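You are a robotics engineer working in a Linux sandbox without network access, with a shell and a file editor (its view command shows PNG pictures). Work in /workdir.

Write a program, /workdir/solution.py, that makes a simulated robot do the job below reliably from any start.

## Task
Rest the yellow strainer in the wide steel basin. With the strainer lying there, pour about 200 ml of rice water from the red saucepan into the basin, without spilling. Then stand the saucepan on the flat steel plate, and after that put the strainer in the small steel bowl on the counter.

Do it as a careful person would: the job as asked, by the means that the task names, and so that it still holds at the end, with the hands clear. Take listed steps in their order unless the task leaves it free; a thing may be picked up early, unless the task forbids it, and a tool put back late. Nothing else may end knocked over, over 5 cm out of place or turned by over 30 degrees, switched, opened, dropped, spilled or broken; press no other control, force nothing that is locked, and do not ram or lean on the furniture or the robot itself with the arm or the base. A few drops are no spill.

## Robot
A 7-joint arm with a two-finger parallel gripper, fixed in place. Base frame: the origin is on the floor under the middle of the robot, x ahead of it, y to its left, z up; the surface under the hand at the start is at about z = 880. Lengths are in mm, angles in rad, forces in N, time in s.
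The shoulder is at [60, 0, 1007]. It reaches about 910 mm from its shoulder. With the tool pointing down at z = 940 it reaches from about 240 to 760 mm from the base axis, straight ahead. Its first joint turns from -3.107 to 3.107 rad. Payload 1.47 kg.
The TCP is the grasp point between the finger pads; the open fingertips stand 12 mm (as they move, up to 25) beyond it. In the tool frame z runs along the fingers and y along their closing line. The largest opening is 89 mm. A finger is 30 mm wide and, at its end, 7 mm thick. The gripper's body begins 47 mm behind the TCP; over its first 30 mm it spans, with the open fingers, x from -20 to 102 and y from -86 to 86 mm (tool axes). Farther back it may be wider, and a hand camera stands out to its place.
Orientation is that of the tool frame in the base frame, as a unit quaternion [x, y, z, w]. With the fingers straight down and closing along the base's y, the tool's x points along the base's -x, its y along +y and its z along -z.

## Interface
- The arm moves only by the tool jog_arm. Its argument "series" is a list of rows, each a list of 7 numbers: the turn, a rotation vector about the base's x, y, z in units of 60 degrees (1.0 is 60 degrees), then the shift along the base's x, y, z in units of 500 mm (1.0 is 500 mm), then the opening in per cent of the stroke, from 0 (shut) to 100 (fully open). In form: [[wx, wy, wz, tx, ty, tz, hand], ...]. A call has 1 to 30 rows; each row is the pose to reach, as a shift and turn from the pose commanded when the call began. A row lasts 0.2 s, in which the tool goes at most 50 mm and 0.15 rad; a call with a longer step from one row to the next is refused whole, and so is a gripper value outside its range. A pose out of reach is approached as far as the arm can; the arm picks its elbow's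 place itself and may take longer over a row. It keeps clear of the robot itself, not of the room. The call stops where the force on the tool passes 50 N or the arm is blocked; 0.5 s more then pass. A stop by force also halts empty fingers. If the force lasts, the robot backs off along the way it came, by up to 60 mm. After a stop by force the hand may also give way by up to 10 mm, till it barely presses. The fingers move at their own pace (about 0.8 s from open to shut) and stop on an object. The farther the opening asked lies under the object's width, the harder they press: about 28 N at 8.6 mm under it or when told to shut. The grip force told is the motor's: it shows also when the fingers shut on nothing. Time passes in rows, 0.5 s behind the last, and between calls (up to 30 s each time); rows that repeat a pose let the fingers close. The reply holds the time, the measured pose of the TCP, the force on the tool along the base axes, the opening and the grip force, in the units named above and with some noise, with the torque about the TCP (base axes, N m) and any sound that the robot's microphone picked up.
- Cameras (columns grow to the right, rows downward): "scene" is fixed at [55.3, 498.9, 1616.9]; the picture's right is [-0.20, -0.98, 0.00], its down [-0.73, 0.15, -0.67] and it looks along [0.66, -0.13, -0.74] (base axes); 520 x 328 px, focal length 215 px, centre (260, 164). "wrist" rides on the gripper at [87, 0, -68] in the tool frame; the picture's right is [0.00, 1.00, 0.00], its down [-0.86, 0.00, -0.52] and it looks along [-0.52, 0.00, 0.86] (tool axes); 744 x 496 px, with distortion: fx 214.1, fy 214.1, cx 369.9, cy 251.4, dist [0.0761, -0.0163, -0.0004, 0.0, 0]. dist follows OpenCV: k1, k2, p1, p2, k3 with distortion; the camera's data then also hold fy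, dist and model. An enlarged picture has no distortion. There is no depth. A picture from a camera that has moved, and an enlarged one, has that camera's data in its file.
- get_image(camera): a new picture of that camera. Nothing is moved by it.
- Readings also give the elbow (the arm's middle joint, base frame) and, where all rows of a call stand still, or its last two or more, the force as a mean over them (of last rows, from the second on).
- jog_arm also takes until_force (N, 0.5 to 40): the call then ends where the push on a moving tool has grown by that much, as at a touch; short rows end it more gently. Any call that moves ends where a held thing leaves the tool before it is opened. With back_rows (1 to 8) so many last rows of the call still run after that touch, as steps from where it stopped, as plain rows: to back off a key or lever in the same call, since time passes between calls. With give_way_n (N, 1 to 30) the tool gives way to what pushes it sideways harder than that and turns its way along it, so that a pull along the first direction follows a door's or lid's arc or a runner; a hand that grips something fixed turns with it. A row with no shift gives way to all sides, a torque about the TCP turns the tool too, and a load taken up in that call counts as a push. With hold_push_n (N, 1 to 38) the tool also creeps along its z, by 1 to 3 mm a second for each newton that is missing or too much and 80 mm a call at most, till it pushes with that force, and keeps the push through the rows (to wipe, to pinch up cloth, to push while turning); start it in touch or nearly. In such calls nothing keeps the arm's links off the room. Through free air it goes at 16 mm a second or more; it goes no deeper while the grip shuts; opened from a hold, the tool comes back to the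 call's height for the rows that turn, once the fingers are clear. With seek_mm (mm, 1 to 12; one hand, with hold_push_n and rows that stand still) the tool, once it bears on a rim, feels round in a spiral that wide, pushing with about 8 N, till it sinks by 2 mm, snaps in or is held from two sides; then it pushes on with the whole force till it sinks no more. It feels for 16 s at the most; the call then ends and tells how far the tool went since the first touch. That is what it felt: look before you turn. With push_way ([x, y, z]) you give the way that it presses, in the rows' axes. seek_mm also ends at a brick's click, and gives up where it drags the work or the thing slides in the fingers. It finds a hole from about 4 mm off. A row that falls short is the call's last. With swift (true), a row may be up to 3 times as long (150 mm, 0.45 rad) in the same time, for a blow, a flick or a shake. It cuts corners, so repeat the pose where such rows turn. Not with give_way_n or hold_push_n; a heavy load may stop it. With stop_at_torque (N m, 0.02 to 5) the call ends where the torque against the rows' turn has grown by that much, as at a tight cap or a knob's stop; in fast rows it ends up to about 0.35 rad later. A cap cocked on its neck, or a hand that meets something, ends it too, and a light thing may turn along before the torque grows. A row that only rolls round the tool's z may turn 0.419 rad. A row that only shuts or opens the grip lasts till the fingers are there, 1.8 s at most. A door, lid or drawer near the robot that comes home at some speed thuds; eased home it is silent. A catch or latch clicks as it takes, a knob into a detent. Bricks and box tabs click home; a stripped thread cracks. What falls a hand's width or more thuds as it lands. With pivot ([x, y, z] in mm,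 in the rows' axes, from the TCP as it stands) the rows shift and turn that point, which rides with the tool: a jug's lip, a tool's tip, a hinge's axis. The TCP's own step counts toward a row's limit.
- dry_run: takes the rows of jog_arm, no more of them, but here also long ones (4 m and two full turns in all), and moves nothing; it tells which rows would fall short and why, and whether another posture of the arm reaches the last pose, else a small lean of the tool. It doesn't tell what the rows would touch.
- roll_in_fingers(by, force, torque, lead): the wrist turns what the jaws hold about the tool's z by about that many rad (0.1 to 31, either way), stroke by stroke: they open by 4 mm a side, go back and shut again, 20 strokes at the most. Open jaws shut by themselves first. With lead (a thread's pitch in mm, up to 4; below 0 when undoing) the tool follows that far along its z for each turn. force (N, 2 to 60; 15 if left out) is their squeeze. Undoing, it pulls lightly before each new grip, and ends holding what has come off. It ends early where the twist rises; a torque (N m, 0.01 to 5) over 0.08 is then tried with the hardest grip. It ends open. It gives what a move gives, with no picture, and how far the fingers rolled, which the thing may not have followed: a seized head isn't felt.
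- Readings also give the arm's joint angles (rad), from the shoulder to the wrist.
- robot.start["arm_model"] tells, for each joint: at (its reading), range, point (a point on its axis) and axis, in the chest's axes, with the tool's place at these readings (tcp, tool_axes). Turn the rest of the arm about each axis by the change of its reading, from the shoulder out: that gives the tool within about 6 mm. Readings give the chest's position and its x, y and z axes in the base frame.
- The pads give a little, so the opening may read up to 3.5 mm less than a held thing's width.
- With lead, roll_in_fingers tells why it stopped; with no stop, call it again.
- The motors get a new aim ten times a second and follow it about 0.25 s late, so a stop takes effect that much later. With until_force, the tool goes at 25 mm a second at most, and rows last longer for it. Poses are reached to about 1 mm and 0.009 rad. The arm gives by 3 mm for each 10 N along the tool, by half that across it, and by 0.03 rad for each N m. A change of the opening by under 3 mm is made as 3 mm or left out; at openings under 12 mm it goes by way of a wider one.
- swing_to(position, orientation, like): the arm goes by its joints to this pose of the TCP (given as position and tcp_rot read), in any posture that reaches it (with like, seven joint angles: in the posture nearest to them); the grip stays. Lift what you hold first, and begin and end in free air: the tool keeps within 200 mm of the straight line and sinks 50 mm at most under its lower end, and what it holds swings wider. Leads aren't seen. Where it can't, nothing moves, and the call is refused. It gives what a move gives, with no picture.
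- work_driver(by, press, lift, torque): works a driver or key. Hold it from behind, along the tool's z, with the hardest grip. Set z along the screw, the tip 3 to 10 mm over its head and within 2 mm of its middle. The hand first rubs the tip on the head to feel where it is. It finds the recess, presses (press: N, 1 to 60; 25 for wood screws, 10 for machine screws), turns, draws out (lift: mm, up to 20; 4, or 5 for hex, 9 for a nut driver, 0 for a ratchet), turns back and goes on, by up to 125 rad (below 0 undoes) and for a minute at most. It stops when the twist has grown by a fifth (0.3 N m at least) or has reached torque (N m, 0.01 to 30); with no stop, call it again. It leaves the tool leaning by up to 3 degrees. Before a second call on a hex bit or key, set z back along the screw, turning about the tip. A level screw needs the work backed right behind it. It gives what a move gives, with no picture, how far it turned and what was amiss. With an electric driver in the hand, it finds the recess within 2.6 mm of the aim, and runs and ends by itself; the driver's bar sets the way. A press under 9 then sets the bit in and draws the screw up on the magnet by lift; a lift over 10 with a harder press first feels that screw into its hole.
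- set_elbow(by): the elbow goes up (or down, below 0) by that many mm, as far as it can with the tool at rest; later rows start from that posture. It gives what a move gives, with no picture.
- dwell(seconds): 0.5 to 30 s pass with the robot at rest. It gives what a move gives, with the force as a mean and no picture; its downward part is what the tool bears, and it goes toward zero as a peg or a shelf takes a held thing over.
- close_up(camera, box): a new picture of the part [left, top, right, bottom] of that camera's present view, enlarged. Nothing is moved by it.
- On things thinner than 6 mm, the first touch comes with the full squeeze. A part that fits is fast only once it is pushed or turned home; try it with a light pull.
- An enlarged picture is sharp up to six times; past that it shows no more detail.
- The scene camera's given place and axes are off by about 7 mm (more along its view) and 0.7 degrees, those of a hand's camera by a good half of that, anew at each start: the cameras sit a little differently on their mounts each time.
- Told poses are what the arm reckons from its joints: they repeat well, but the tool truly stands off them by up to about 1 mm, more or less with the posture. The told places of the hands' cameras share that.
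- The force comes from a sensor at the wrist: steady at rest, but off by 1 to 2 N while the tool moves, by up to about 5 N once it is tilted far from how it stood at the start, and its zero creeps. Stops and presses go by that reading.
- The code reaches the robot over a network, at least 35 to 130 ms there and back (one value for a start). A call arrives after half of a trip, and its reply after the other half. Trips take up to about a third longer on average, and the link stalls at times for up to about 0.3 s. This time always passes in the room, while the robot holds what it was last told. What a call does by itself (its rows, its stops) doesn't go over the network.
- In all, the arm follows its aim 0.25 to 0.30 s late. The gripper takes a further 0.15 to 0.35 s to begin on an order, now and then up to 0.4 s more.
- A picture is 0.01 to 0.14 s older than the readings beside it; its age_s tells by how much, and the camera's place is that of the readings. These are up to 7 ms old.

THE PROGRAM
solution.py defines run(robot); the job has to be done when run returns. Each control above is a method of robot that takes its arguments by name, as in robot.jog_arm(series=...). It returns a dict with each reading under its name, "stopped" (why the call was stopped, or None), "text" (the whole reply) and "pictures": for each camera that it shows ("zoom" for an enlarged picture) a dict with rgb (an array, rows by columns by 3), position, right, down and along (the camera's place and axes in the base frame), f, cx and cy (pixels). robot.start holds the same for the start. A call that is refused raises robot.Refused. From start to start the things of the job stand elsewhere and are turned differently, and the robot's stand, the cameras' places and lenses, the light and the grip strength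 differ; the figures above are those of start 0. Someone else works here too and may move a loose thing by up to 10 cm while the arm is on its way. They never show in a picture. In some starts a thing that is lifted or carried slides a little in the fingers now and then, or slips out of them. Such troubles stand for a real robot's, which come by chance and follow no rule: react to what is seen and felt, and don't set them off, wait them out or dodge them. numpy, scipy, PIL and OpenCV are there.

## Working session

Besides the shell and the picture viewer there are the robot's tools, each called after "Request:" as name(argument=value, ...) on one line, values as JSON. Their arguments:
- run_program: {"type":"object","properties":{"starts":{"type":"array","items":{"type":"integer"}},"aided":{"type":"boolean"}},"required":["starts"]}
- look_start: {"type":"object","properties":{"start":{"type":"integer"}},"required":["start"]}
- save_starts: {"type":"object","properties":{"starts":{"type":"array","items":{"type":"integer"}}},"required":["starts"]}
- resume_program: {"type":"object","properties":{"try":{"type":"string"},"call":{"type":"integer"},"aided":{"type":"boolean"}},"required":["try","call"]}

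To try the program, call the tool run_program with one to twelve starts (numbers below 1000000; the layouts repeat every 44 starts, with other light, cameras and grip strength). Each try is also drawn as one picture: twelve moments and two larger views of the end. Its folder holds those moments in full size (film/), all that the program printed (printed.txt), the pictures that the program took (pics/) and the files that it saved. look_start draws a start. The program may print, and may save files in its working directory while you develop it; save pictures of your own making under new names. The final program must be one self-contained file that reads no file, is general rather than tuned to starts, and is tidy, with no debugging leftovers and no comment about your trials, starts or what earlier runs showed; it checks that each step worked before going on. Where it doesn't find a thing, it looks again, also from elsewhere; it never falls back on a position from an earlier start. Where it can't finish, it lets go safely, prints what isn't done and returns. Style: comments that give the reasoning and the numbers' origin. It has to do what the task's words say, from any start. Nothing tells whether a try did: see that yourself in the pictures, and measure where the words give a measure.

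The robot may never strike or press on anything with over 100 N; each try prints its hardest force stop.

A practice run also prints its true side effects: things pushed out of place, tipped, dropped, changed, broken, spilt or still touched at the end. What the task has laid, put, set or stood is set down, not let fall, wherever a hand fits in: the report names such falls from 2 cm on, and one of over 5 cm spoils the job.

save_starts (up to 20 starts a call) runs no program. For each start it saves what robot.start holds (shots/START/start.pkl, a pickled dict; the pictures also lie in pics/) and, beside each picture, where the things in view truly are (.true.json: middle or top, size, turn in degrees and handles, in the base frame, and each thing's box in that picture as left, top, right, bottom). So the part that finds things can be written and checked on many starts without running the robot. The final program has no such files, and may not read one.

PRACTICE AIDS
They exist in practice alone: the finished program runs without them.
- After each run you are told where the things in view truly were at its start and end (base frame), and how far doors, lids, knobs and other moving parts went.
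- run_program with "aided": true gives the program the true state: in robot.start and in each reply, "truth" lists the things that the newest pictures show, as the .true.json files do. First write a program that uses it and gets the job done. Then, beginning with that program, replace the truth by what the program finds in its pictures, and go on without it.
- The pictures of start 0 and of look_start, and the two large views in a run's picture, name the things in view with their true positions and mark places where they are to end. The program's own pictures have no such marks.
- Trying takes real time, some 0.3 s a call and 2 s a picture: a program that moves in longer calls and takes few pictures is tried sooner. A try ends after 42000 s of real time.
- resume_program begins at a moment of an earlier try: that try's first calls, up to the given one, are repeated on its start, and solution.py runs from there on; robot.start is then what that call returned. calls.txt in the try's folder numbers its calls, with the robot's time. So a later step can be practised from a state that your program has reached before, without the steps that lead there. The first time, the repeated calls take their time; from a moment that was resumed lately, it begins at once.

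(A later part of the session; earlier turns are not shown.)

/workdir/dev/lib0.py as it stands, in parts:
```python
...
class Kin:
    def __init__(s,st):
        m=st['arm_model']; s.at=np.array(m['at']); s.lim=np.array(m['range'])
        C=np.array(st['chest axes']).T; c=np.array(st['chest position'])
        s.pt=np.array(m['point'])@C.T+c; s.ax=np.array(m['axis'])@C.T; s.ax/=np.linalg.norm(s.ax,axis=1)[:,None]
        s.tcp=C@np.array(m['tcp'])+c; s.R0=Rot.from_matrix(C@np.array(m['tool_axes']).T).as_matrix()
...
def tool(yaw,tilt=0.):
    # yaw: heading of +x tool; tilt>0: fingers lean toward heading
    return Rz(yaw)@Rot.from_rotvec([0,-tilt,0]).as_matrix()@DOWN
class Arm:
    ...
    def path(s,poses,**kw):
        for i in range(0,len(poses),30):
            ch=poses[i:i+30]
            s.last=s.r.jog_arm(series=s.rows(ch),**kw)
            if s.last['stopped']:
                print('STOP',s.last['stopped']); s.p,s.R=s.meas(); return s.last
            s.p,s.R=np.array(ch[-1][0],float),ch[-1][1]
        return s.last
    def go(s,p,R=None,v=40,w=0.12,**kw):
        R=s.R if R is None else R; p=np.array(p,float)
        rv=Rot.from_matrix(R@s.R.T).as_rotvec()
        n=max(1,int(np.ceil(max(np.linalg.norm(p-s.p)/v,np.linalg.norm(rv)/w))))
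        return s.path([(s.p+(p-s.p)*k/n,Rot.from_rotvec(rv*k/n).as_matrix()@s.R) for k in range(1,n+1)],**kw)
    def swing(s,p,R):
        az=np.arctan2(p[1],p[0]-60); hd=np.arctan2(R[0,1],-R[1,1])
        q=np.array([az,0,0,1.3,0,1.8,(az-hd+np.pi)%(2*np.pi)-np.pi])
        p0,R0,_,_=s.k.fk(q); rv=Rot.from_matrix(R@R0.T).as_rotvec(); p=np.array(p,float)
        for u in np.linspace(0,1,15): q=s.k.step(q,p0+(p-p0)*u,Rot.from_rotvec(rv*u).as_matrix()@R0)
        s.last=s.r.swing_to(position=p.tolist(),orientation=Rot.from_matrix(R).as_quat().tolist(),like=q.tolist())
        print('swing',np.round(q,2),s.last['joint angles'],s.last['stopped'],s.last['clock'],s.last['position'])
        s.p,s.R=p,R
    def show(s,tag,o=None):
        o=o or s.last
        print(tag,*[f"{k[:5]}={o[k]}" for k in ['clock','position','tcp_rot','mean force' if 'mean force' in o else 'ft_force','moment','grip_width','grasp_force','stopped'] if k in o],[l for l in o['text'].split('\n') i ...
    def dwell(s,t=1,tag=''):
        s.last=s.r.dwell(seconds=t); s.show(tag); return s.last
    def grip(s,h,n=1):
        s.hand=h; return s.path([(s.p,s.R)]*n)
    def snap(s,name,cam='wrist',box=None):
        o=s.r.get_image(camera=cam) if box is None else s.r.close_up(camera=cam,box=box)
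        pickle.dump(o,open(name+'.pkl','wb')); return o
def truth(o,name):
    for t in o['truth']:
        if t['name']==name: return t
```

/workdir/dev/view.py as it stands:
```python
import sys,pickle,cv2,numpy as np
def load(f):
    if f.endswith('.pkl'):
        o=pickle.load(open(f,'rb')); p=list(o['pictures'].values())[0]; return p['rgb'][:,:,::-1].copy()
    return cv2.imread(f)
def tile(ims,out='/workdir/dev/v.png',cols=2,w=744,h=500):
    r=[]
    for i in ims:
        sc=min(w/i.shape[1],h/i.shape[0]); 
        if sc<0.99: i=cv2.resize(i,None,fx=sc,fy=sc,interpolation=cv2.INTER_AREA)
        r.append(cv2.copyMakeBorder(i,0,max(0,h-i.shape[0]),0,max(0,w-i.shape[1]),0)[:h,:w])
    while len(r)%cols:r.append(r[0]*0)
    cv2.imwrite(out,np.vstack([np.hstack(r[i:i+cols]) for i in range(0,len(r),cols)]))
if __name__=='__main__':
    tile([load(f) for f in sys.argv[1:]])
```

View /workdir/dev/v.png

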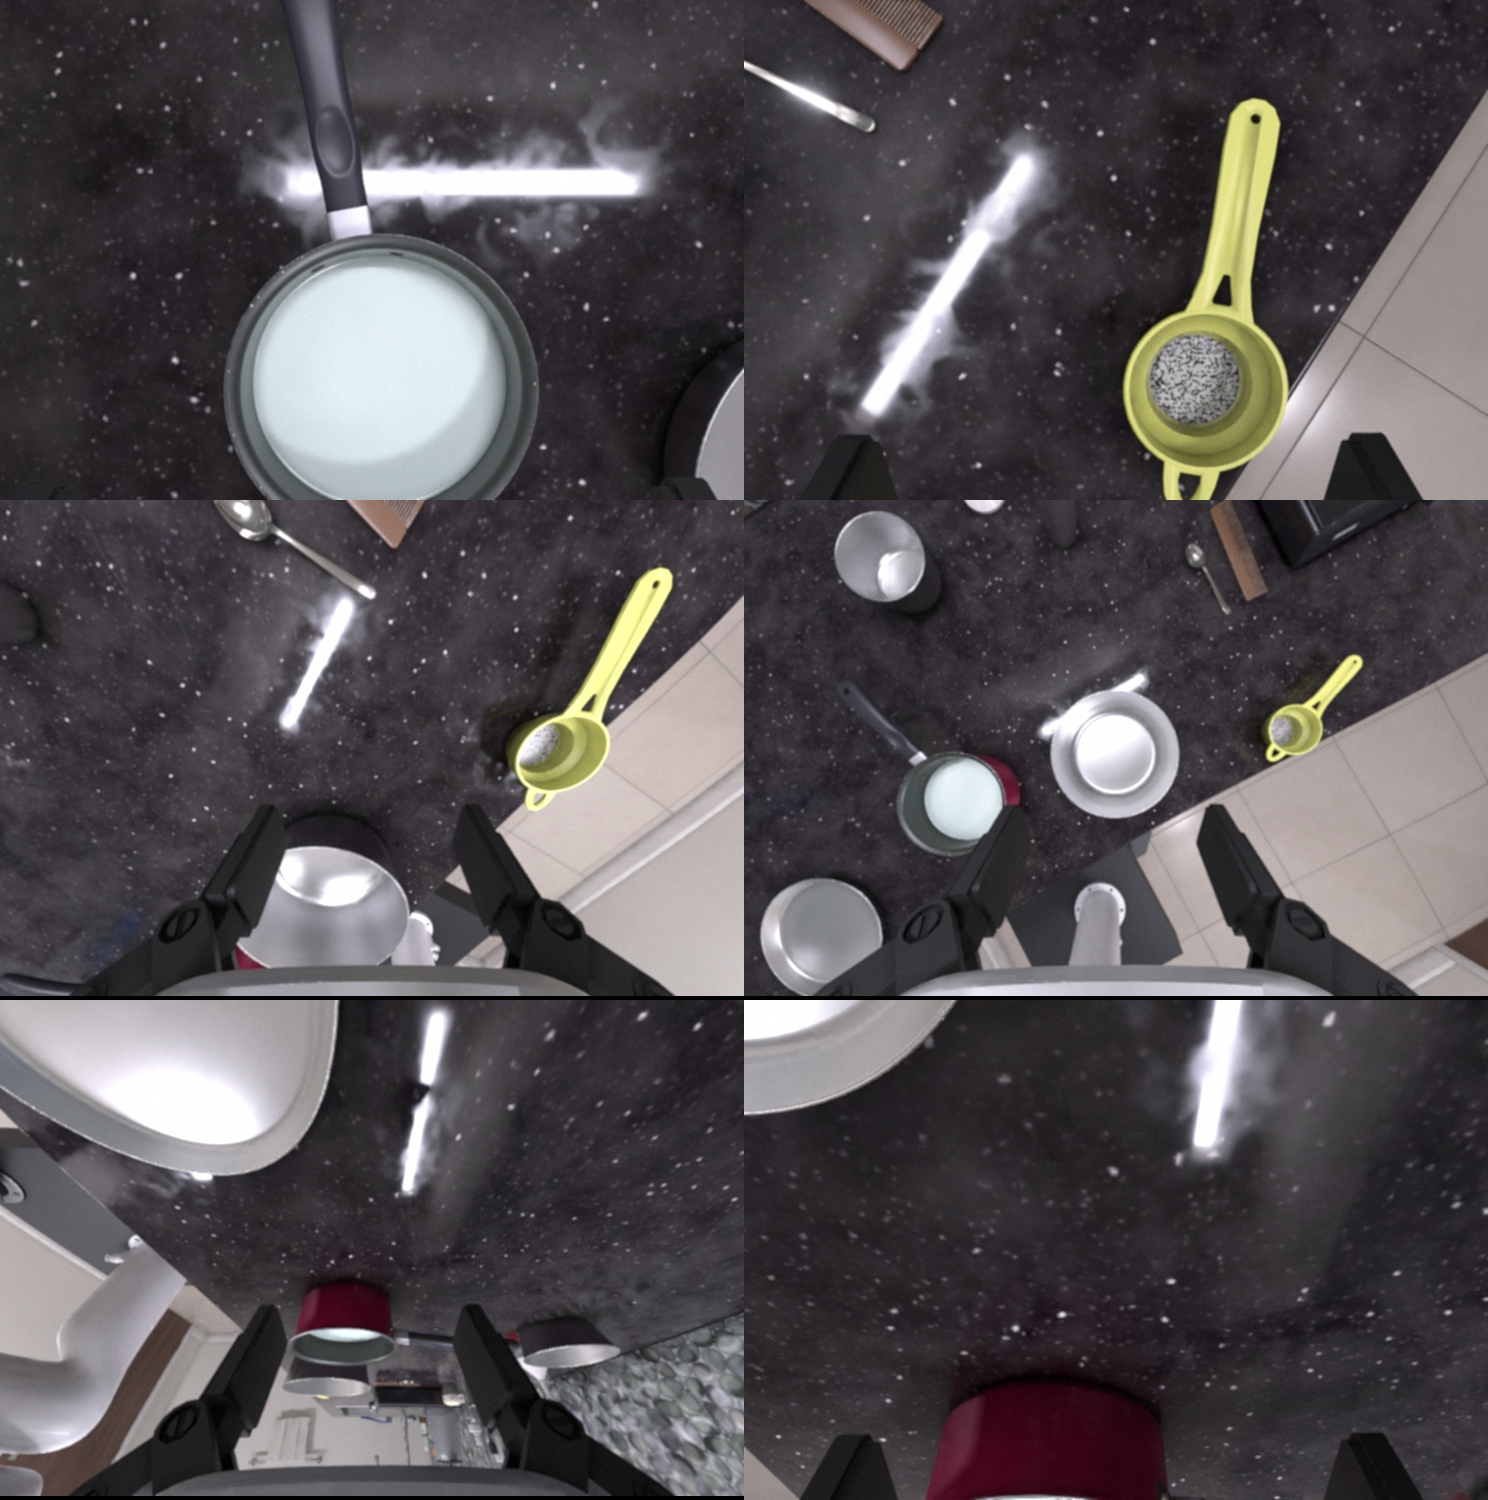

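```bash
cd /workdir; cat dev/lib0.py > solution.py; cat >> solution.py <<'E'
def run(robot):
    a=Arm(robot)
    t=truth(robot.start,'saucepan'); yaw=np.radians(t['yaw']); u=np.array([np.cos(yaw),np.sin(yaw),0]); c=np.array(t['centre'])-76*u; c[2]=0
    n=np.array([-u[1],u[0],0]); Z=np.array([0,0,1.])
    # side view: tool horizontal-ish, looking toward -n
    a.swing(c+100*u+230*n+1100*Z,tool(yaw+np.pi/2,0))
    a.go(c+90*u+190*n+935*Z,tool(yaw+np.pi/2,-0.5)); a.show('side'); a.snap('side0'); a.snap('side0z',box=[222,200,522,400])
    a.go(c+100*u+230*n+1100*Z,tool(yaw+np.pi/2,0))
    g=c+112*u
    a.hand=60
    a.go(g+1060*Z,tool(yaw,0)); a.dwell(1,'above')
    a.go(g+945*Z,v=20); a.dwell(1,'at'); a.snap('g0')
    a.grip(0); a.dwell(1,'gripped'); a.snap('g1')
    for dz in [5,10,20,40,80]:
        a.go(g+(945+dz)*Z,v=5); o=a.dwell(1,f'lift{dz}'); o=a.snap(f'l{dz}'); print(truth(o,'saucepan'))
    a.dwell(10,'held'); o=a.snap('l'); print(truth(o,'saucepan'))
E
```

```text
(no output)
```

Request:
run_program(starts=[17], aided=true)

```text
start 17: the program ran to its end; ended at 43 s after 30 calls; force stops 0; side effects: saucepan is still touched; picture: runs/005_start17/film.png
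truly, at the start (base frame, mm): strainer middle [291.0, -550.0, 900.0], turned -68.0 degrees; steel basin middle [387.0, -223.0, 919.0], turned 4.0 degrees; saucepan middle [517.0, 50.0, 922.0], turned 10.0 degrees; steel plate middle [352.0, 385.0, 890.0], turned -1.0 degrees; steel bowl middle [837.0, -49.0, 906.0], turned 138.0 degrees
truly, at the end (base frame, mm): strainer middle [291.0, -550.0, 900.0], turned -68.0 degrees; steel basin middle [387.0, -223.0, 919.0], turned 4.0 degrees; saucepan middle [535.0, 53.0, 982.0], turned 10.0 degrees; steel plate middle [352.0, 385.0, 890.0], turned -1.0 degrees; steel bowl middle [837.0, -49.0, 906.0], turned 138.0 degrees; top drawer unit drawer middle [452.0, -225.0, 755.0], slid to 0.0 (shut 0.0, open 475.0)
truly, parts that move: kitchen scale tare button slides from 0 (shut) to 2 (open) mm: -0 at the start, -0 to -0 on the way, -0 at the end; top drawer unit drawer slides from 0 (shut) to 475 (open) mm: 0 at the start, 0 to 0 on the way, 0 at the end
6, 0.089, 0.001, -0.001] mean =[-0.13, 0.03, 0.07] momen=[0.0, -0.02, 0.01] grip_=52.9 grasp=0.1 stopp=None []
at clock=14.3 posit=[552.8, 56.6, 944.9] tcp_r=[0.996, 0.089, 0.001, -0.001] mean =[-0.01, -0.13, 0.14] momen=[0.03, 0.0, 0.02] grip_=52.9 grasp=0.1 stopp=None []
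gripped clock=17.4 posit=[552.8, 56.7, 944.9] tcp_r=[0.996, 0.089, 0.001, -0.001] mean =[0.04, -0.01, 0.19] momen=[-0.05, -0.01, -0.02] grip_=24.0 grasp=27.0 stopp=None []
lift5 clock=19.9 posit=[552.5, 56.3, 948.3] tcp_r=[0.996, 0.089, 0.0, -0.001] mean =[-1.73, -0.27, -4.12] momen=[0.0, 0.01, 0.01] grip_=24.0 grasp=27.3 stopp=None []
{'name': 'saucepan', 'centre': [517.0, 50.0, 925.0], 'size': [313.0, 161.0, 84.0], 'yaw': 10.0, 'tilt': 1, 'foot_top_z': [880.0, 970.0], 'handles': [[604.0, 66.0, 957.0]]}
lift10 clock=22.5 posit=[551.9, 56.3, 953.3] tcp_r=[0.996, 0.089, 0.0, -0.001] mean =[-1.17, -0.26, -4.13] momen=[-0.03, -0.01, 0.04] grip_=24.0 grasp=27.1 stopp=None []
{'name': 'saucepan', 'centre': [518.0, 50.0, 928.0], 'size': [313.0, 161.0, 84.0], 'yaw': 10.0, 'tilt': 2, 'foot_top_z': [879.0, 977.0], 'handles': [[604.0, 65.0, 963.0]]}
lift20 clock=25.2 posit=[552.9, 56.5, 963.9] tcp_r=[0.996, 0.088, 0.0, -0.002] mean =[-0.37, 0.38, -3.49] momen=[-0.01, -0.02, -0.02] grip_=24.0 grasp=26.8 stopp=None []
{'name': 'saucepan', 'centre': [520.0, 50.0, 936.0], 'size': [313.0, 161.0, 84.0], 'yaw': 10.0, 'tilt': 6, 'foot_top_z': [878.0, 993.0], 'handles': [[604.0, 65.0, 975.0]]}
lift40 clock=28.3 posit=[552.7, 56.7, 985.6] tcp_r=[0.996, 0.09, 0.0, -0.001] mean =[-0.41, -0.46, -3.24] momen=[0.0, -0.01, 0.05] grip_=24.0 grasp=26.9 stopp=None []
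{'name': 'saucepan', 'centre': [524.0, 51.0, 952.0], 'size': [313.0, 161.0, 84.0], 'yaw': 10.0, 'tilt': 12, 'foot_top_z': [877.0, 1027.0], 'handles': [[603.0, 66.0, 1001.0]]}
lift80 clock=32.2 posit=[552.3, 56.1, 1025.6] tcp_r=[0.996, 0.089, 0.001, -0.002] mean =[-0.79, -0.12, -3.81] momen=[0.03, -0.06, 0.01] grip_=24.0 grasp=27.3 stopp=None []
{'name': 'saucepan', 'centre': [535.0, 53.0, 982.0], 'size': [313.0, 161.0, 84.0], 'yaw': 10.0, 'tilt': 27, 'foot_top_z': [873.0, 1091.0], 'handles': [[599.0, 64.0, 1050.0]]}
held clock=43.0 posit=[552.3, 56.0, 1025.7] tcp_r=[0.996, 0.089, 0.0, -0.002] mean =[-0.48, -0.02, -3.33] momen=[0.0, -0.02, -0.01] grip_=24.0 grasp=27.0 stopp=None []
{'name': 'saucepan', 'centre': [535.0, 53.0, 982.0], 'size': [313.0, 161.0, 84.0], 'yaw': 10.0, 'tilt': 27, 'foot_top_z': [873.0, 1091.0], 'handles': [[599.0, 64.0, 1050.0]]}
```

```bash
cd /workdir/runs/005_start17; head -3 printed.txt; python3 ../../dev/view.py side0.pkl side0z.pkl g1.pkl l80.pkl
```

```text
swing [ 0.57  0.17 -0.    1.46 -0.    1.52 -1.18] [0.565, 0.166, 0.002, 1.459, -0.002, 1.517, -1.173] None 2.2 [500.8, 280.6, 1099.6]
side clock=4.0 posit=[498.1, 239.0, 935.4] tcp_r=[0.624, 0.742, -0.158, 0.189] ft_fo=[-0.5, 0.0, 0.3] momen=[0.01, -0.07, 0.05] grip_=88.8 grasp=0.0 stopp=None ["joints allow a turn about the tool's z of: [4.014, -2.269]"]
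above clock=10.9 posit=[552.5, 56.1, 1060.1] tcp_r=[0.996, 0.089, 0.001, -0.001] mean =[-0.13, 0.03, 0.07] momen=[0.0, -0.02, 0.01] grip_=52.9 grasp=0.1 stopp=None []
```

View /workdir/dev/v.png

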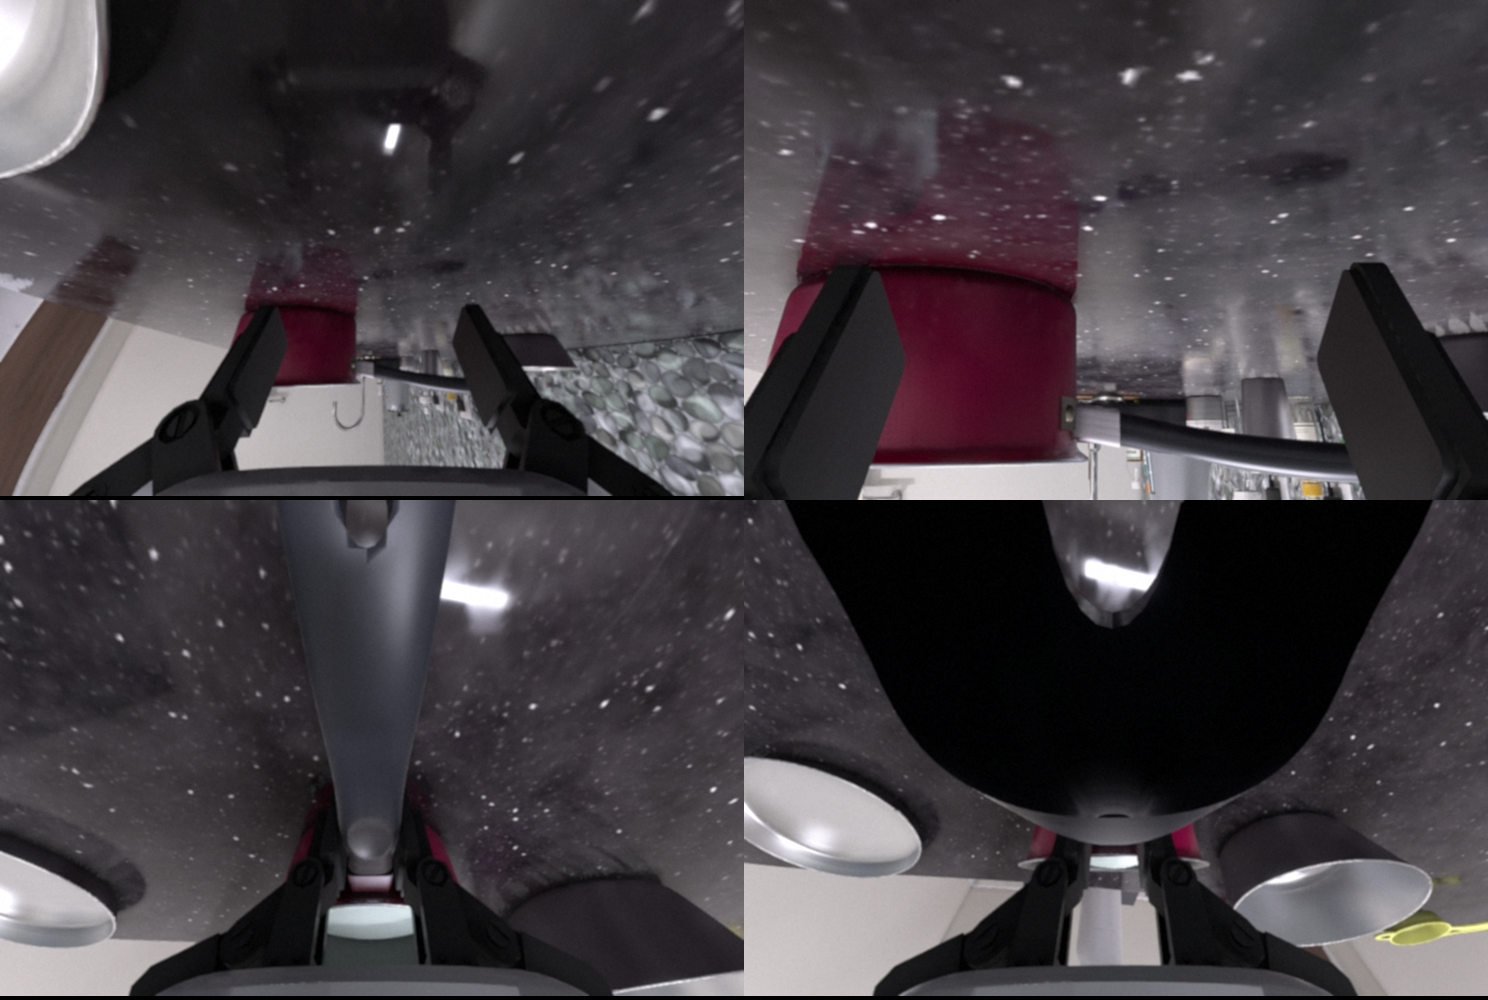

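```bash
cd /workdir; cat dev/lib0.py > solution.py; cat >> solution.py <<'E'
def run(robot):
    a=Arm(robot)
    t=truth(robot.start,'saucepan'); yaw=np.radians(t['yaw']); u=np.array([np.cos(yaw),np.sin(yaw),0]); c=np.array(t['centre'])-76*u; c[2]=0
    n=np.array([-u[1],u[0],0]); Z=np.array([0,0,1.])
    def probe(tag,xy,z0,z1,R):
        a.go([xy[0],xy[1],1060],R); a.go([xy[0],xy[1],z0]); a.go([xy[0],xy[1],z1],v=1.5,until_force=2); a.show(tag); a.go([xy[0],xy[1],1060],R)
    a.swing([500,220,1100],tool(0,0)); a.grip(0)
    probe('counter',[500,220],925,890,tool(0))
    probe('plate',[352,385],925,890,tool(0))
    probe('platerim',[352+102,385],945,890,tool(0))
    probe('panrim',c+78*n,1000,960,tool(yaw+np.pi/2))
    probe('basin',[387,-223],930,890,tool(0))
    probe('basinrim',[387+97,-223],1000,960,tool(0))
    g=c+75*n
    a.hand=35
    a.go(g+1060*Z,tool(yaw,0)); a.dwell(1,'above')
    a.go(g+943*Z,v=20); a.dwell(1,'at'); a.snap('g0')
    a.grip(0); a.dwell(1,'gripped'); a.snap('g1')
    for dz in [5,10,20,40,80]:
        a.go(g+(943+dz)*Z,v=5); o=a.dwell(1,f'lift{dz}'); o=a.snap(f'l{dz}'); print(truth(o,'saucepan'))
    a.dwell(10,'held'); o=a.snap('l'); print(truth(o,'saucepan'))
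    a.snap('sc',cam='scene')
E
```

```text
(no output)
```

Request:
run_program(starts=[17], aided=true)

```text
start 17: the program ran to its end; ended at 96 s after 52 calls; force stops 0; side effects: saucepan is still touched; picture: runs/006_start17/film.png
truly, at the start (base frame, mm): strainer middle [291.0, -550.0, 900.0], turned -68.0 degrees; steel basin middle [387.0, -223.0, 919.0], turned 4.0 degrees; saucepan middle [517.0, 50.0, 922.0], turned 10.0 degrees; steel plate middle [352.0, 385.0, 890.0], turned -1.0 degrees; steel bowl middle [837.0, -49.0, 906.0], turned 138.0 degrees
truly, at the end (base frame, mm): strainer middle [291.0, -550.0, 900.0], turned -68.0 degrees; steel basin middle [387.0, -223.0, 919.0], turned 4.0 degrees; saucepan middle [514.0, 59.0, 986.0], turned 10.0 degrees; steel plate middle [352.0, 385.0, 890.0], turned -1.0 degrees; steel bowl middle [837.0, -49.0, 906.0], turned 138.0 degrees; top drawer unit drawer middle [452.0, -225.0, 755.0], slid to 0.0 (shut 0.0, open 475.0)
truly, parts that move: kitchen scale tare button slides from 0 (shut) to 2 (open) mm: -0 at the start, -0 to -0 on the way, -0 at the end; top drawer unit drawer slides from 0 (shut) to 475 (open) mm: 0 at the start, 0 to 0 on the way, 0 at the end; second drawer unit drawer slides from 0 (shut) to 475 (open) mm: 0 at the start, 0 to 0 on the way, 0 at the end; spray button slides from 0 (shut) to 6 (open) mm: -0 at the start, -0 to -0 on the way, -0 at the end
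0.001, 0.001] mean =[-0.43, -0.39, 0.26] momen=[0.05, -0.06, 0.01] grip_=30.8 grasp=0.0 stopp=None []
at clock=66.6 posit=[429.2, 110.8, 942.7] tcp_r=[0.996, 0.084, -0.001, 0.001] mean =[-0.39, -0.09, 0.4] momen=[0.02, -0.05, 0.01] grip_=30.8 grasp=0.0 stopp=None []
gripped clock=69.8 posit=[429.6, 109.9, 943.6] tcp_r=[0.996, 0.083, 0.0, 0.016] mean =[-0.66, -3.05, 1.91] momen=[-0.92, -0.14, -0.07] grip_=11.1 grasp=26.4 stopp=None []
lift5 clock=72.3 posit=[429.1, 110.5, 946.9] tcp_r=[0.996, 0.085, -0.002, 0.007] mean =[-0.24, -2.46, -1.85] momen=[-0.45, -0.07, 0.01] grip_=11.1 grasp=26.5 stopp=None []
{'name': 'saucepan', 'centre': [517.0, 52.0, 924.0], 'size': [313.0, 161.0, 84.0], 'yaw': 10.0, 'tilt': 2, 'foot_top_z': [878.0, 969.0], 'handles': [[604.0, 67.0, 954.0]]}
lift10 clock=74.8 posit=[429.1, 111.3, 952.0] tcp_r=[0.996, 0.084, -0.002, 0.002] mean =[-0.39, -0.16, -3.51] momen=[-0.05, 0.04, 0.01] grip_=11.9 grasp=25.9 stopp=None []
{'name': 'saucepan', 'centre': [516.0, 54.0, 926.0], 'size': [313.0, 161.0, 84.0], 'yaw': 10.0, 'tilt': 4, 'foot_top_z': [878.0, 975.0], 'handles': [[604.0, 68.0, 957.0]]}
lift20 clock=77.5 posit=[429.4, 111.0, 961.5] tcp_r=[0.996, 0.085, -0.002, -0.001] mean =[-0.13, -0.87, -5.39] momen=[0.11, 0.01, 0.02] grip_=11.1 grasp=26.7 stopp=None []
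{'name': 'saucepan', 'centre': [515.0, 57.0, 929.0], 'size': [313.0, 161.0, 84.0], 'yaw': 10.0, 'tilt': 8, 'foot_top_z': [873.0, 986.0], 'handles': [[604.0, 68.0, 958.0]]}
lift40 clock=80.6 posit=[429.0, 111.6, 983.0] tcp_r=[0.996, 0.084, -0.001, -0.002] mean =[-0.46, 0.08, -8.05] momen=[0.54, 0.12, 0.0] grip_=10.8 grasp=27.5 stopp=None []
{'name': 'saucepan', 'centre': [514.0, 59.0, 945.0], 'size': [313.0, 161.0, 84.0], 'yaw': 10.0, 'tilt': 12, 'foot_top_z': [883.0, 1007.0], 'handles': [[603.0, 69.0, 973.0]]}
lift80 clock=84.6 posit=[429.3, 111.9, 1022.9] tcp_r=[0.996, 0.084, 0.001, 0.002] mean =[-0.6, 0.18, -8.21] momen=[0.51, 0.12, 0.01] grip_=10.8 grasp=27.2 stopp=None []
{'name': 'saucepan', 'centre': [514.0, 59.0, 986.0], 'size': [313.0, 161.0, 84.0], 'yaw': 10.0, 'tilt': 11, 'foot_top_z': [925.0, 1047.0], 'handles': [[603.0, 69.0, 1014.0]]}
held clock=95.3 posit=[429.3, 111.9, 1022.9] tcp_r=[0.996, 0.084, 0.001, 0.002] mean =[-0.59, 0.23, -8.31] momen=[0.49, 0.1, 0.01] grip_=10.8 grasp=27.2 stopp=None []
{'name': 'saucepan', 'centre': [514.0, 59.0, 986.0], 'size': [313.0, 161.0, 84.0], 'yaw': 10.0, 'tilt': 11, 'foot_top_z': [925.0, 1047.0], 'handles': [[603.0, 69.0, 1014.0]]}
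```

```bash
cd /workdir/runs/006_start17; cut -c1-200 printed.txt | head -18; python3 ../../dev/view.py g1.pkl l80.pkl
```

```text
swing [ 0.46  0.05 -0.    1.6  -0.    1.49  0.46] [0.674, 0.059, -0.22, 1.592, 0.014, 1.494, 0.452] None 4.1 [500.2, 219.8, 1099.4]
STOP stopped in row 16: the force on the tool changed by as much as was asked; the commanded pose now lies on the row's line, as far along as the tool got
counter clock=12.3 posit=[499.7, 220.0, 904.3] tcp_r=[1.0, 0.0, -0.002, 0.0] ft_fo=[-0.2, 0.0, 0.2] momen=[0.0, -0.03, 0.01] grip_=0.0 grasp=21.7 stopp=stopped in row 16: the force on the tool changed
STOP stopped in row 14: the force on the tool changed by as much as was asked; the commanded pose now lies on the row's line, as far along as the tool got
plate clock=20.3 posit=[352.2, 385.6, 908.3] tcp_r=[1.0, 0.0, 0.002, 0.0] ft_fo=[-0.2, 0.1, 0.6] momen=[-0.02, -0.04, 0.01] grip_=0.0 grasp=21.9 stopp=stopped in row 14: the force on the tool changed 
STOP stopped in row 17: the force on the tool changed by as much as was asked; the commanded pose now lies on the row's line, as far along as the tool got
platerim clock=29.0 posit=[454.5, 384.8, 923.9] tcp_r=[1.0, 0.0, 0.002, -0.001] ft_fo=[-0.4, 0.0, 0.8] momen=[0.01, -0.06, 0.01] grip_=0.0 grasp=21.1 stopp=stopped in row 17: the force on the tool cha
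STOP stopped in row 15: the force on the tool changed by as much as was asked; the commanded pose now lies on the row's line, as far along as the tool got
panrim clock=39.5 posit=[428.6, 114.2, 979.5] tcp_r=[0.642, 0.767, -0.001, 0.002] ft_fo=[-0.7, -0.2, 0.8] momen=[-0.02, -0.07, 0.01] grip_=0.0 grasp=20.7 stopp=stopped in row 15: the force on the tool
STOP stopped in row 17: the force on the tool changed by as much as was asked; the commanded pose now lies on the row's line, as far along as the tool got
basin clock=49.6 posit=[387.0, -223.5, 908.2] tcp_r=[1.0, -0.002, 0.0, 0.0] ft_fo=[-0.5, 0.0, 0.4] momen=[0.0, -0.08, 0.0] grip_=0.0 grasp=21.9 stopp=stopped in row 17: the force on the tool changed b
STOP stopped in row 14: the force on the tool changed by as much as was asked; the commanded pose now lies on the row's line, as far along as the tool got
basinrim clock=58.2 posit=[483.9, -223.9, 982.8] tcp_r=[1.0, 0.002, 0.0, 0.0] ft_fo=[-0.9, -0.1, 1.1] momen=[0.01, -0.09, 0.01] grip_=0.0 grasp=20.9 stopp=stopped in row 14: the force on the tool chan
above clock=63.2 posit=[428.9, 111.4, 1059.5] tcp_r=[0.996, 0.084, -0.001, 0.001] mean =[-0.43, -0.39, 0.26] momen=[0.05, -0.06, 0.01] grip_=30.8 grasp=0.0 stopp=None []
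at clock=66.6 posit=[429.2, 110.8, 942.7] tcp_r=[0.996, 0.084, -0.001, 0.001] mean =[-0.39, -0.09, 0.4] momen=[0.02, -0.05, 0.01] grip_=30.8 grasp=0.0 stopp=None []
gripped clock=69.8 posit=[429.6, 109.9, 943.6] tcp_r=[0.996, 0.083, 0.0, 0.016] mean =[-0.66, -3.05, 1.91] momen=[-0.92, -0.14, -0.07] grip_=11.1 grasp=26.4 stopp=None []
lift5 clock=72.3 posit=[429.1, 110.5, 946.9] tcp_r=[0.996, 0.085, -0.002, 0.007] mean =[-0.24, -2.46, -1.85] momen=[-0.45, -0.07, 0.01] grip_=11.1 grasp=26.5 stopp=None []
{'name': 'saucepan', 'centre': [517.0, 52.0, 924.0], 'size': [313.0, 161.0, 84.0], 'yaw': 10.0, 'tilt': 2, 'foot_top_z': [878.0, 969.0], 'handles': [[604.0, 67.0, 954.0]]}
```

View /workdir/dev/v.png

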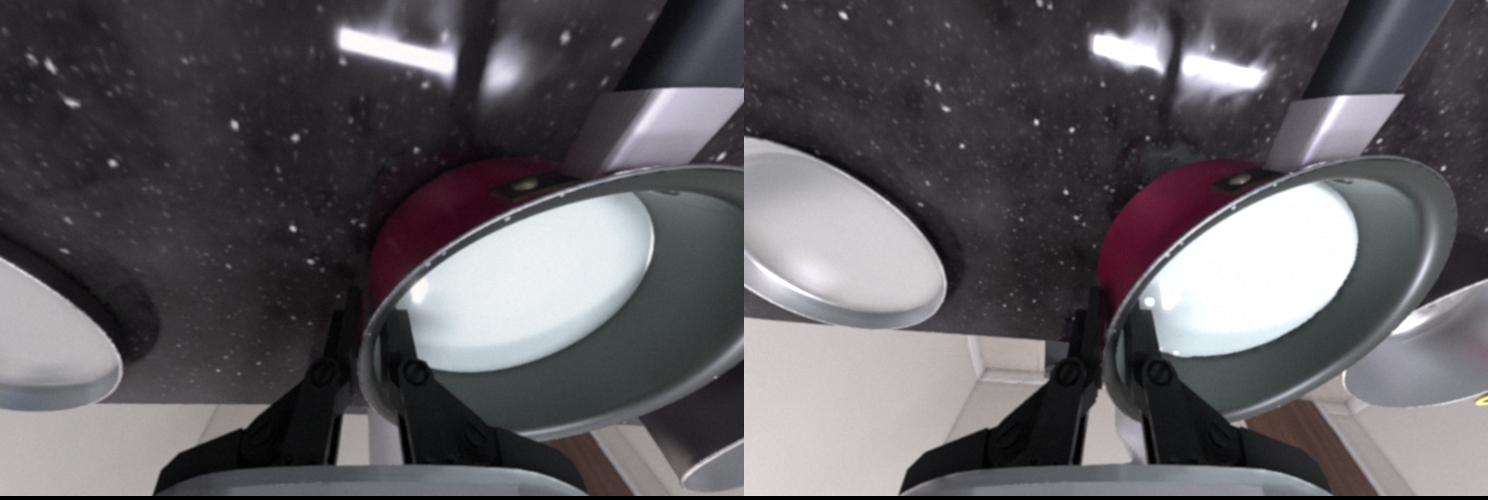

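```bash
cd /workdir
cat > dev/rect.py <<'E'
import numpy as np,cv2,pickle
def project(c,P):
    d=np.asarray(P,float)-c['position']; z=d@c['along']; x=d@c['right']/z; y=d@c['down']/z
    if c.get('dist') is not None:
        k1,k2,p1,p2,k3=c['dist']; r=x*x+y*y; g=1+r*(k1+r*(k2+r*k3))
        x,y=x*g+2*p1*x*y+p2*(r+2*x*x),y*g+p1*(r+2*y*y)+2*p2*x*y
    return np.stack([c['cx']+c['f']*x,c['cy']+c.get('fy',c['f'])*y],-1)
def rect(c,ctr,yaw,z,ur,vr,res):
    u,v=np.meshgrid(np.arange(*ur,res),np.arange(*vr,res))
    P=np.stack([ctr[0]+u*np.cos(yaw)+v*np.sin(yaw),ctr[1]+u*np.sin(yaw)-v*np.cos(yaw),0*u+z],-1)
    m=project(c,P).astype(np.float32)-0.5
    return cv2.remap(c['rgb'],m[...,0],m[...,1],cv2.INTER_CUBIC)[:,:,::-1].copy()
def grid(im,ur,vr,res,st=20):
    for u in range(-400,400,st):
        x=int((u-ur[0])/res); 
        if 0<=x<im.shape[1]: cv2.line(im,(x,0),(x,im.shape[0]),(0,0,255) if u==0 else (90,90,0),1); cv2.putText(im,str(u),(x+1,10),0,.35,(0,255,255))
        y=int((u-vr[0])/res)
        if 0<=y<im.shape[0]: cv2.line(im,(0,y),(im.shape[1],y),(0,0,255) if u==0 else (90,90,0),1); cv2.putText(im,str(u),(0,y-1),0,.35,(0,255,255))
    return im
def pic(f): return list(pickle.load(open(f,'rb'))['pictures'].values())[0]
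E
cat > dev/t1.py <<'E'
import sys;sys.path.insert(0,'/workdir/dev')
from rect import *
ur,vr=(-130,130),(-60,60)
ims=[grid(rect(pic(f'runs/004_start17/{f}.pkl'),[291,-550],np.radians(-68),919,ur,vr,.35),ur,vr,.35) for f in ['str0z','str1']]
ur2,vr2=(-100,250),(-100,100)
ims2=[grid(rect(pic(f'runs/004_start17/{f}.pkl'),[442.2,36.8],np.radians(10),955,ur2,vr2,.471),ur2,vr2,.471) for f in ['top0','bas0']]
cv2.imwrite('dev/v.png',np.vstack([np.hstack(ims)[:,:1486],np.hstack(ims2)[:,:1486]]))
E
python3 dev/t1.py
```

```text
(no output)
```

View /workdir/dev/v.png

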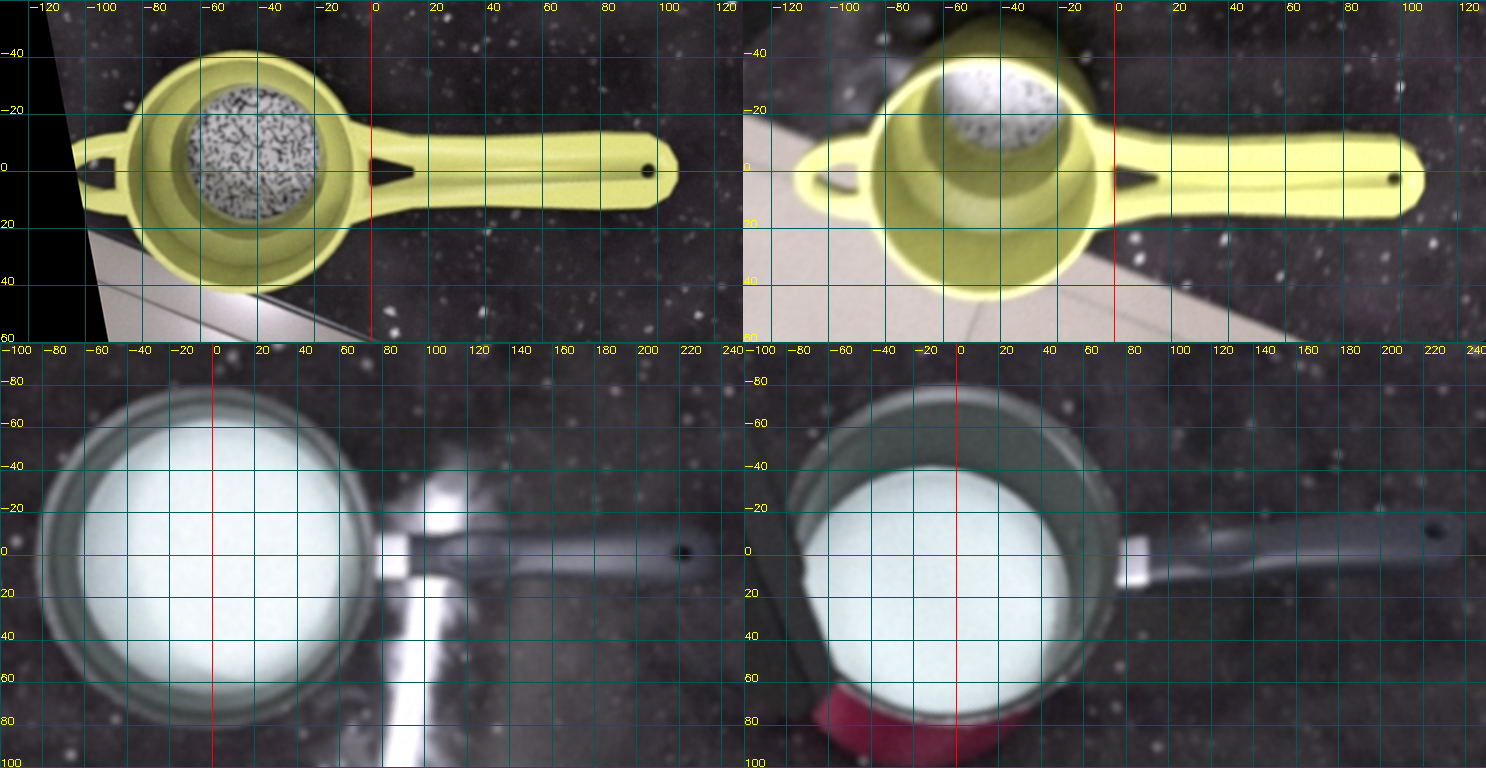

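```bash
cd /workdir
cat dev/lib0.py > solution.py; cat >> solution.py <<'E'
Z=np.array([0,0,1.])
def rv(a,t): return Rot.from_rotvec(np.array(a)*t).as_matrix()
def dirv(y): return np.array([np.cos(y),np.sin(y),0])
def run(robot):
    a=Arm(robot)
    t=truth(robot.start,'strainer'); yaw=np.radians(t['yaw']); u=dirv(yaw); c=np.array(t['centre'])-43*u; c[2]=0
    b=np.array(truth(robot.start,'steel basin')['centre']); b[2]=0
    tp=truth(robot.start,'saucepan')
    S=130
    g=c+S*u
    a.swing(g+1050*Z,tool(yaw,0)); a.hand=55
    a.go(g+927*Z,v=30); a.dwell(1,'at'); a.grip(0); a.dwell(1,'grip')
    a.go(g+1030*Z,v=20); a.dwell(1,'lift'); o=a.snap('s0'); print(truth(o,'strainer'))
    # cup-top centre in tool frame
    loc=a.R.T@(c+920*Z-(g+927*Z))
    R=tool(yaw,np.radians(20))
    a.go(b+1030*Z-R@loc,R); a.go(b+945*Z-R@loc,R,v=20); a.go(b+915*Z-R@loc,R,v=1.5,until_force=1.0); a.dwell(1,'down'); o=a.snap('s1'); print(truth(o,'strainer'), a.p+R@loc)
    a.grip(50); o=a.snap('s2'); print(truth(o,'strainer'))
    a.go(a.p+120*Z,v=20); o=a.snap('s3'); print(truth(o,'strainer'))
    yaw=np.radians(tp['yaw']); u=dirv(yaw); c=np.array(tp['centre'])-76*u; c[2]=0
    n=dirv(yaw+np.pi/2)
    R0=rv(u,-np.radians(11))@tool(yaw,0); g=c+75*n+941*Z; print(R0[:,2],n)
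    a.hand=35
    a.go(g+140*Z,R0); a.go(g-60*R0[:,2]); a.go(g,v=20); a.dwell(1,'at'); a.grip(0); a.dwell(1,'gripped')
    a.go(g+20*Z,v=5); a.go(g+110*Z,v=15); a.dwell(2,'lift'); o=a.snap('p0'); print(truth(o,'saucepan'))
    lip=R0.T@(c-80*n+955*Z-g)
    def at(th,z): 
        R=rv(u,np.radians(th))@R0; return b+15*n+z*Z-R@lip,R
    a.go(*at(0,1065),v=15); a.dwell(2,'over')
    for th in [10,20,25,30,34,38,42,44,46,48,50,52,54,56]:
        a.path([at(x,1065-max(x-15,0)*1.2) for x in np.linspace(th-(10 if th<=20 else 5 if th<=30 else 4 if th<=42 else 2),th,6)[1:]]); a.show(f'  {th}')
        a.dwell(1,f'th{th}'); a.dwell(2,f'th{th}')
        if th in (42,48,54): o=a.snap(f'p{th}'); print(truth(o,'saucepan'))
    a.path([at(x,1065-max(x-15,0)*1.2) for x in np.linspace(56,0,20)[1:]]); a.dwell(2,'back'); a.dwell(2,'back'); o=a.snap('p1'); print(o['truth'])
E
```

```text
(no output)
```

Request:
run_program(starts=[17], aided=true)

```text
start 17: the program crashed; ended at 0 s after 1 calls; force stops 0; side effects: none; picture: runs/007_start17/film.png
truly, at the start (base frame, mm): strainer middle [291.0, -550.0, 900.0], turned -68.0 degrees; steel basin middle [387.0, -223.0, 919.0], turned 4.0 degrees; saucepan middle [517.0, 50.0, 922.0], turned 10.0 degrees; steel plate middle [352.0, 385.0, 890.0], turned -1.0 degrees; steel bowl middle [837.0, -49.0, 906.0], turned 138.0 degrees
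truly, at the end (base frame, mm): strainer middle [291.0, -550.0, 900.0], turned -68.0 degrees; steel basin middle [387.0, -223.0, 919.0], turned 4.0 degrees; saucepan middle [517.0, 50.0, 922.0], turned 10.0 degrees; steel plate middle [352.0, 385.0, 890.0], turned -1.0 degrees; steel bowl middle [837.0, -49.0, 906.0], turned 138.0 degrees
Traceback (most recent call last):
  File "solution.py", line 85, in run
    a.swing(g+1050*Z,tool(yaw,0)); a.hand=55
    ~~~~~~~^^^^^^^^^^^^^^^^^^^^^^
  File "solution.py", line 59, in swing
    s.last=s.r.swing_to(position=p.tolist(),orientation=Rot.from_matrix(R).as_quat().tolist(),like=q.tolist())
           ~~~~~~~~~~~~^^^^^^^^^^^^^^^^^^^^^^^^^^^^^^^^^^^^^^^^^^^^^^^^^^^^^^^^^^^^^^^^^^^^^^^^^^^^^^^^^^^^^^^
Refused: it found no way there; nothing moved
```

```bash
cd /workdir/runs/007_start17; sed -e 's/tcp_r=\[[^]]*\]//; s/stopp=None//; s/.size.: \[[^]]*\],//' printed.txt | cut -c1-170 | head -64; python3 ../../dev/view.py s1.pkl s3.pkl p48.pkl p1.pkl
```

```text
Traceback (most recent call last):
  File "solution.py", line 85, in run
    a.swing(g+1050*Z,tool(yaw,0)); a.hand=55
    ~~~~~~~^^^^^^^^^^^^^^^^^^^^^^
  File "solution.py", line 59, in swing
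    s.last=s.r.swing_to(position=p.tolist(),orientation=Rot.from_matrix(R).as_quat().tolist(),like=q.tolist())
           ~~~~~~~~~~~~^^^^^^^^^^^^^^^^^^^^^^^^^^^^^^^^^^^^^^^^^^^^^^^^^^^^^^^^^^^^^^^^^^^^^^^^^^^^^^^^^^^^^^^
Refused: it found no way there; nothing movedTraceback (most recent call last):
  File "/workdir/runs/007_start17/../../dev/view.py", line 15, in <module>
    tile([load(f) for f in sys.argv[1:]])
          ~~~~^^^
  File "/workdir/runs/007_start17/../../dev/view.py", line 4, in load
    o=pickle.load(open(f,'rb')); p=list(o['pictures'].values())[0]; return p['rgb'][:,:,::-1].copy()
                  ~~~~^^^^^^^^
FileNotFoundError: [Errno 2] No such file or directory: 's1.pkl'
```

View /workdir/dev/v.png

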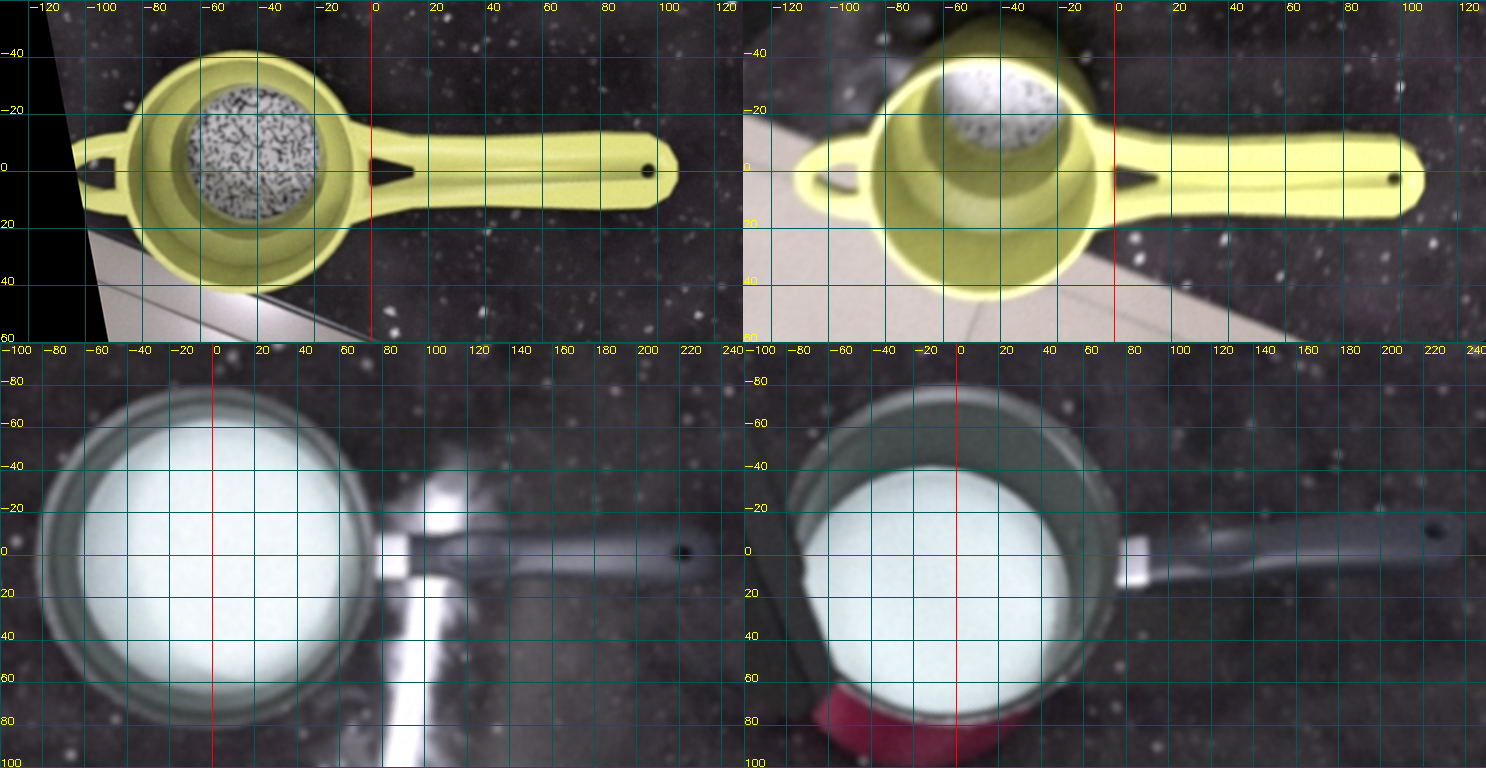

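```bash
cd /workdir; sed -i 's/    a.swing(g+1050\*Z,tool(yaw,0)); a.hand=55/    a.swing([440,45,1200],tool(0,0.5)); a.hand=55; a.go(g+1050*Z,tool(yaw,0))/' solution.py; cat > dev/pr.sh <<'E'
#!/bin/bash
sed -e "s/tcp_r=\[[^]]*\]//; s/stopp=None//; s/.size.: \[[^]]*\],//; s/\"joints allow[^\"]*\"//; s/ \[\]$//" $1/printed.txt | cut -c1-${2:-170}
E
chmod +x dev/pr.sh
```

```text
(no output)
```

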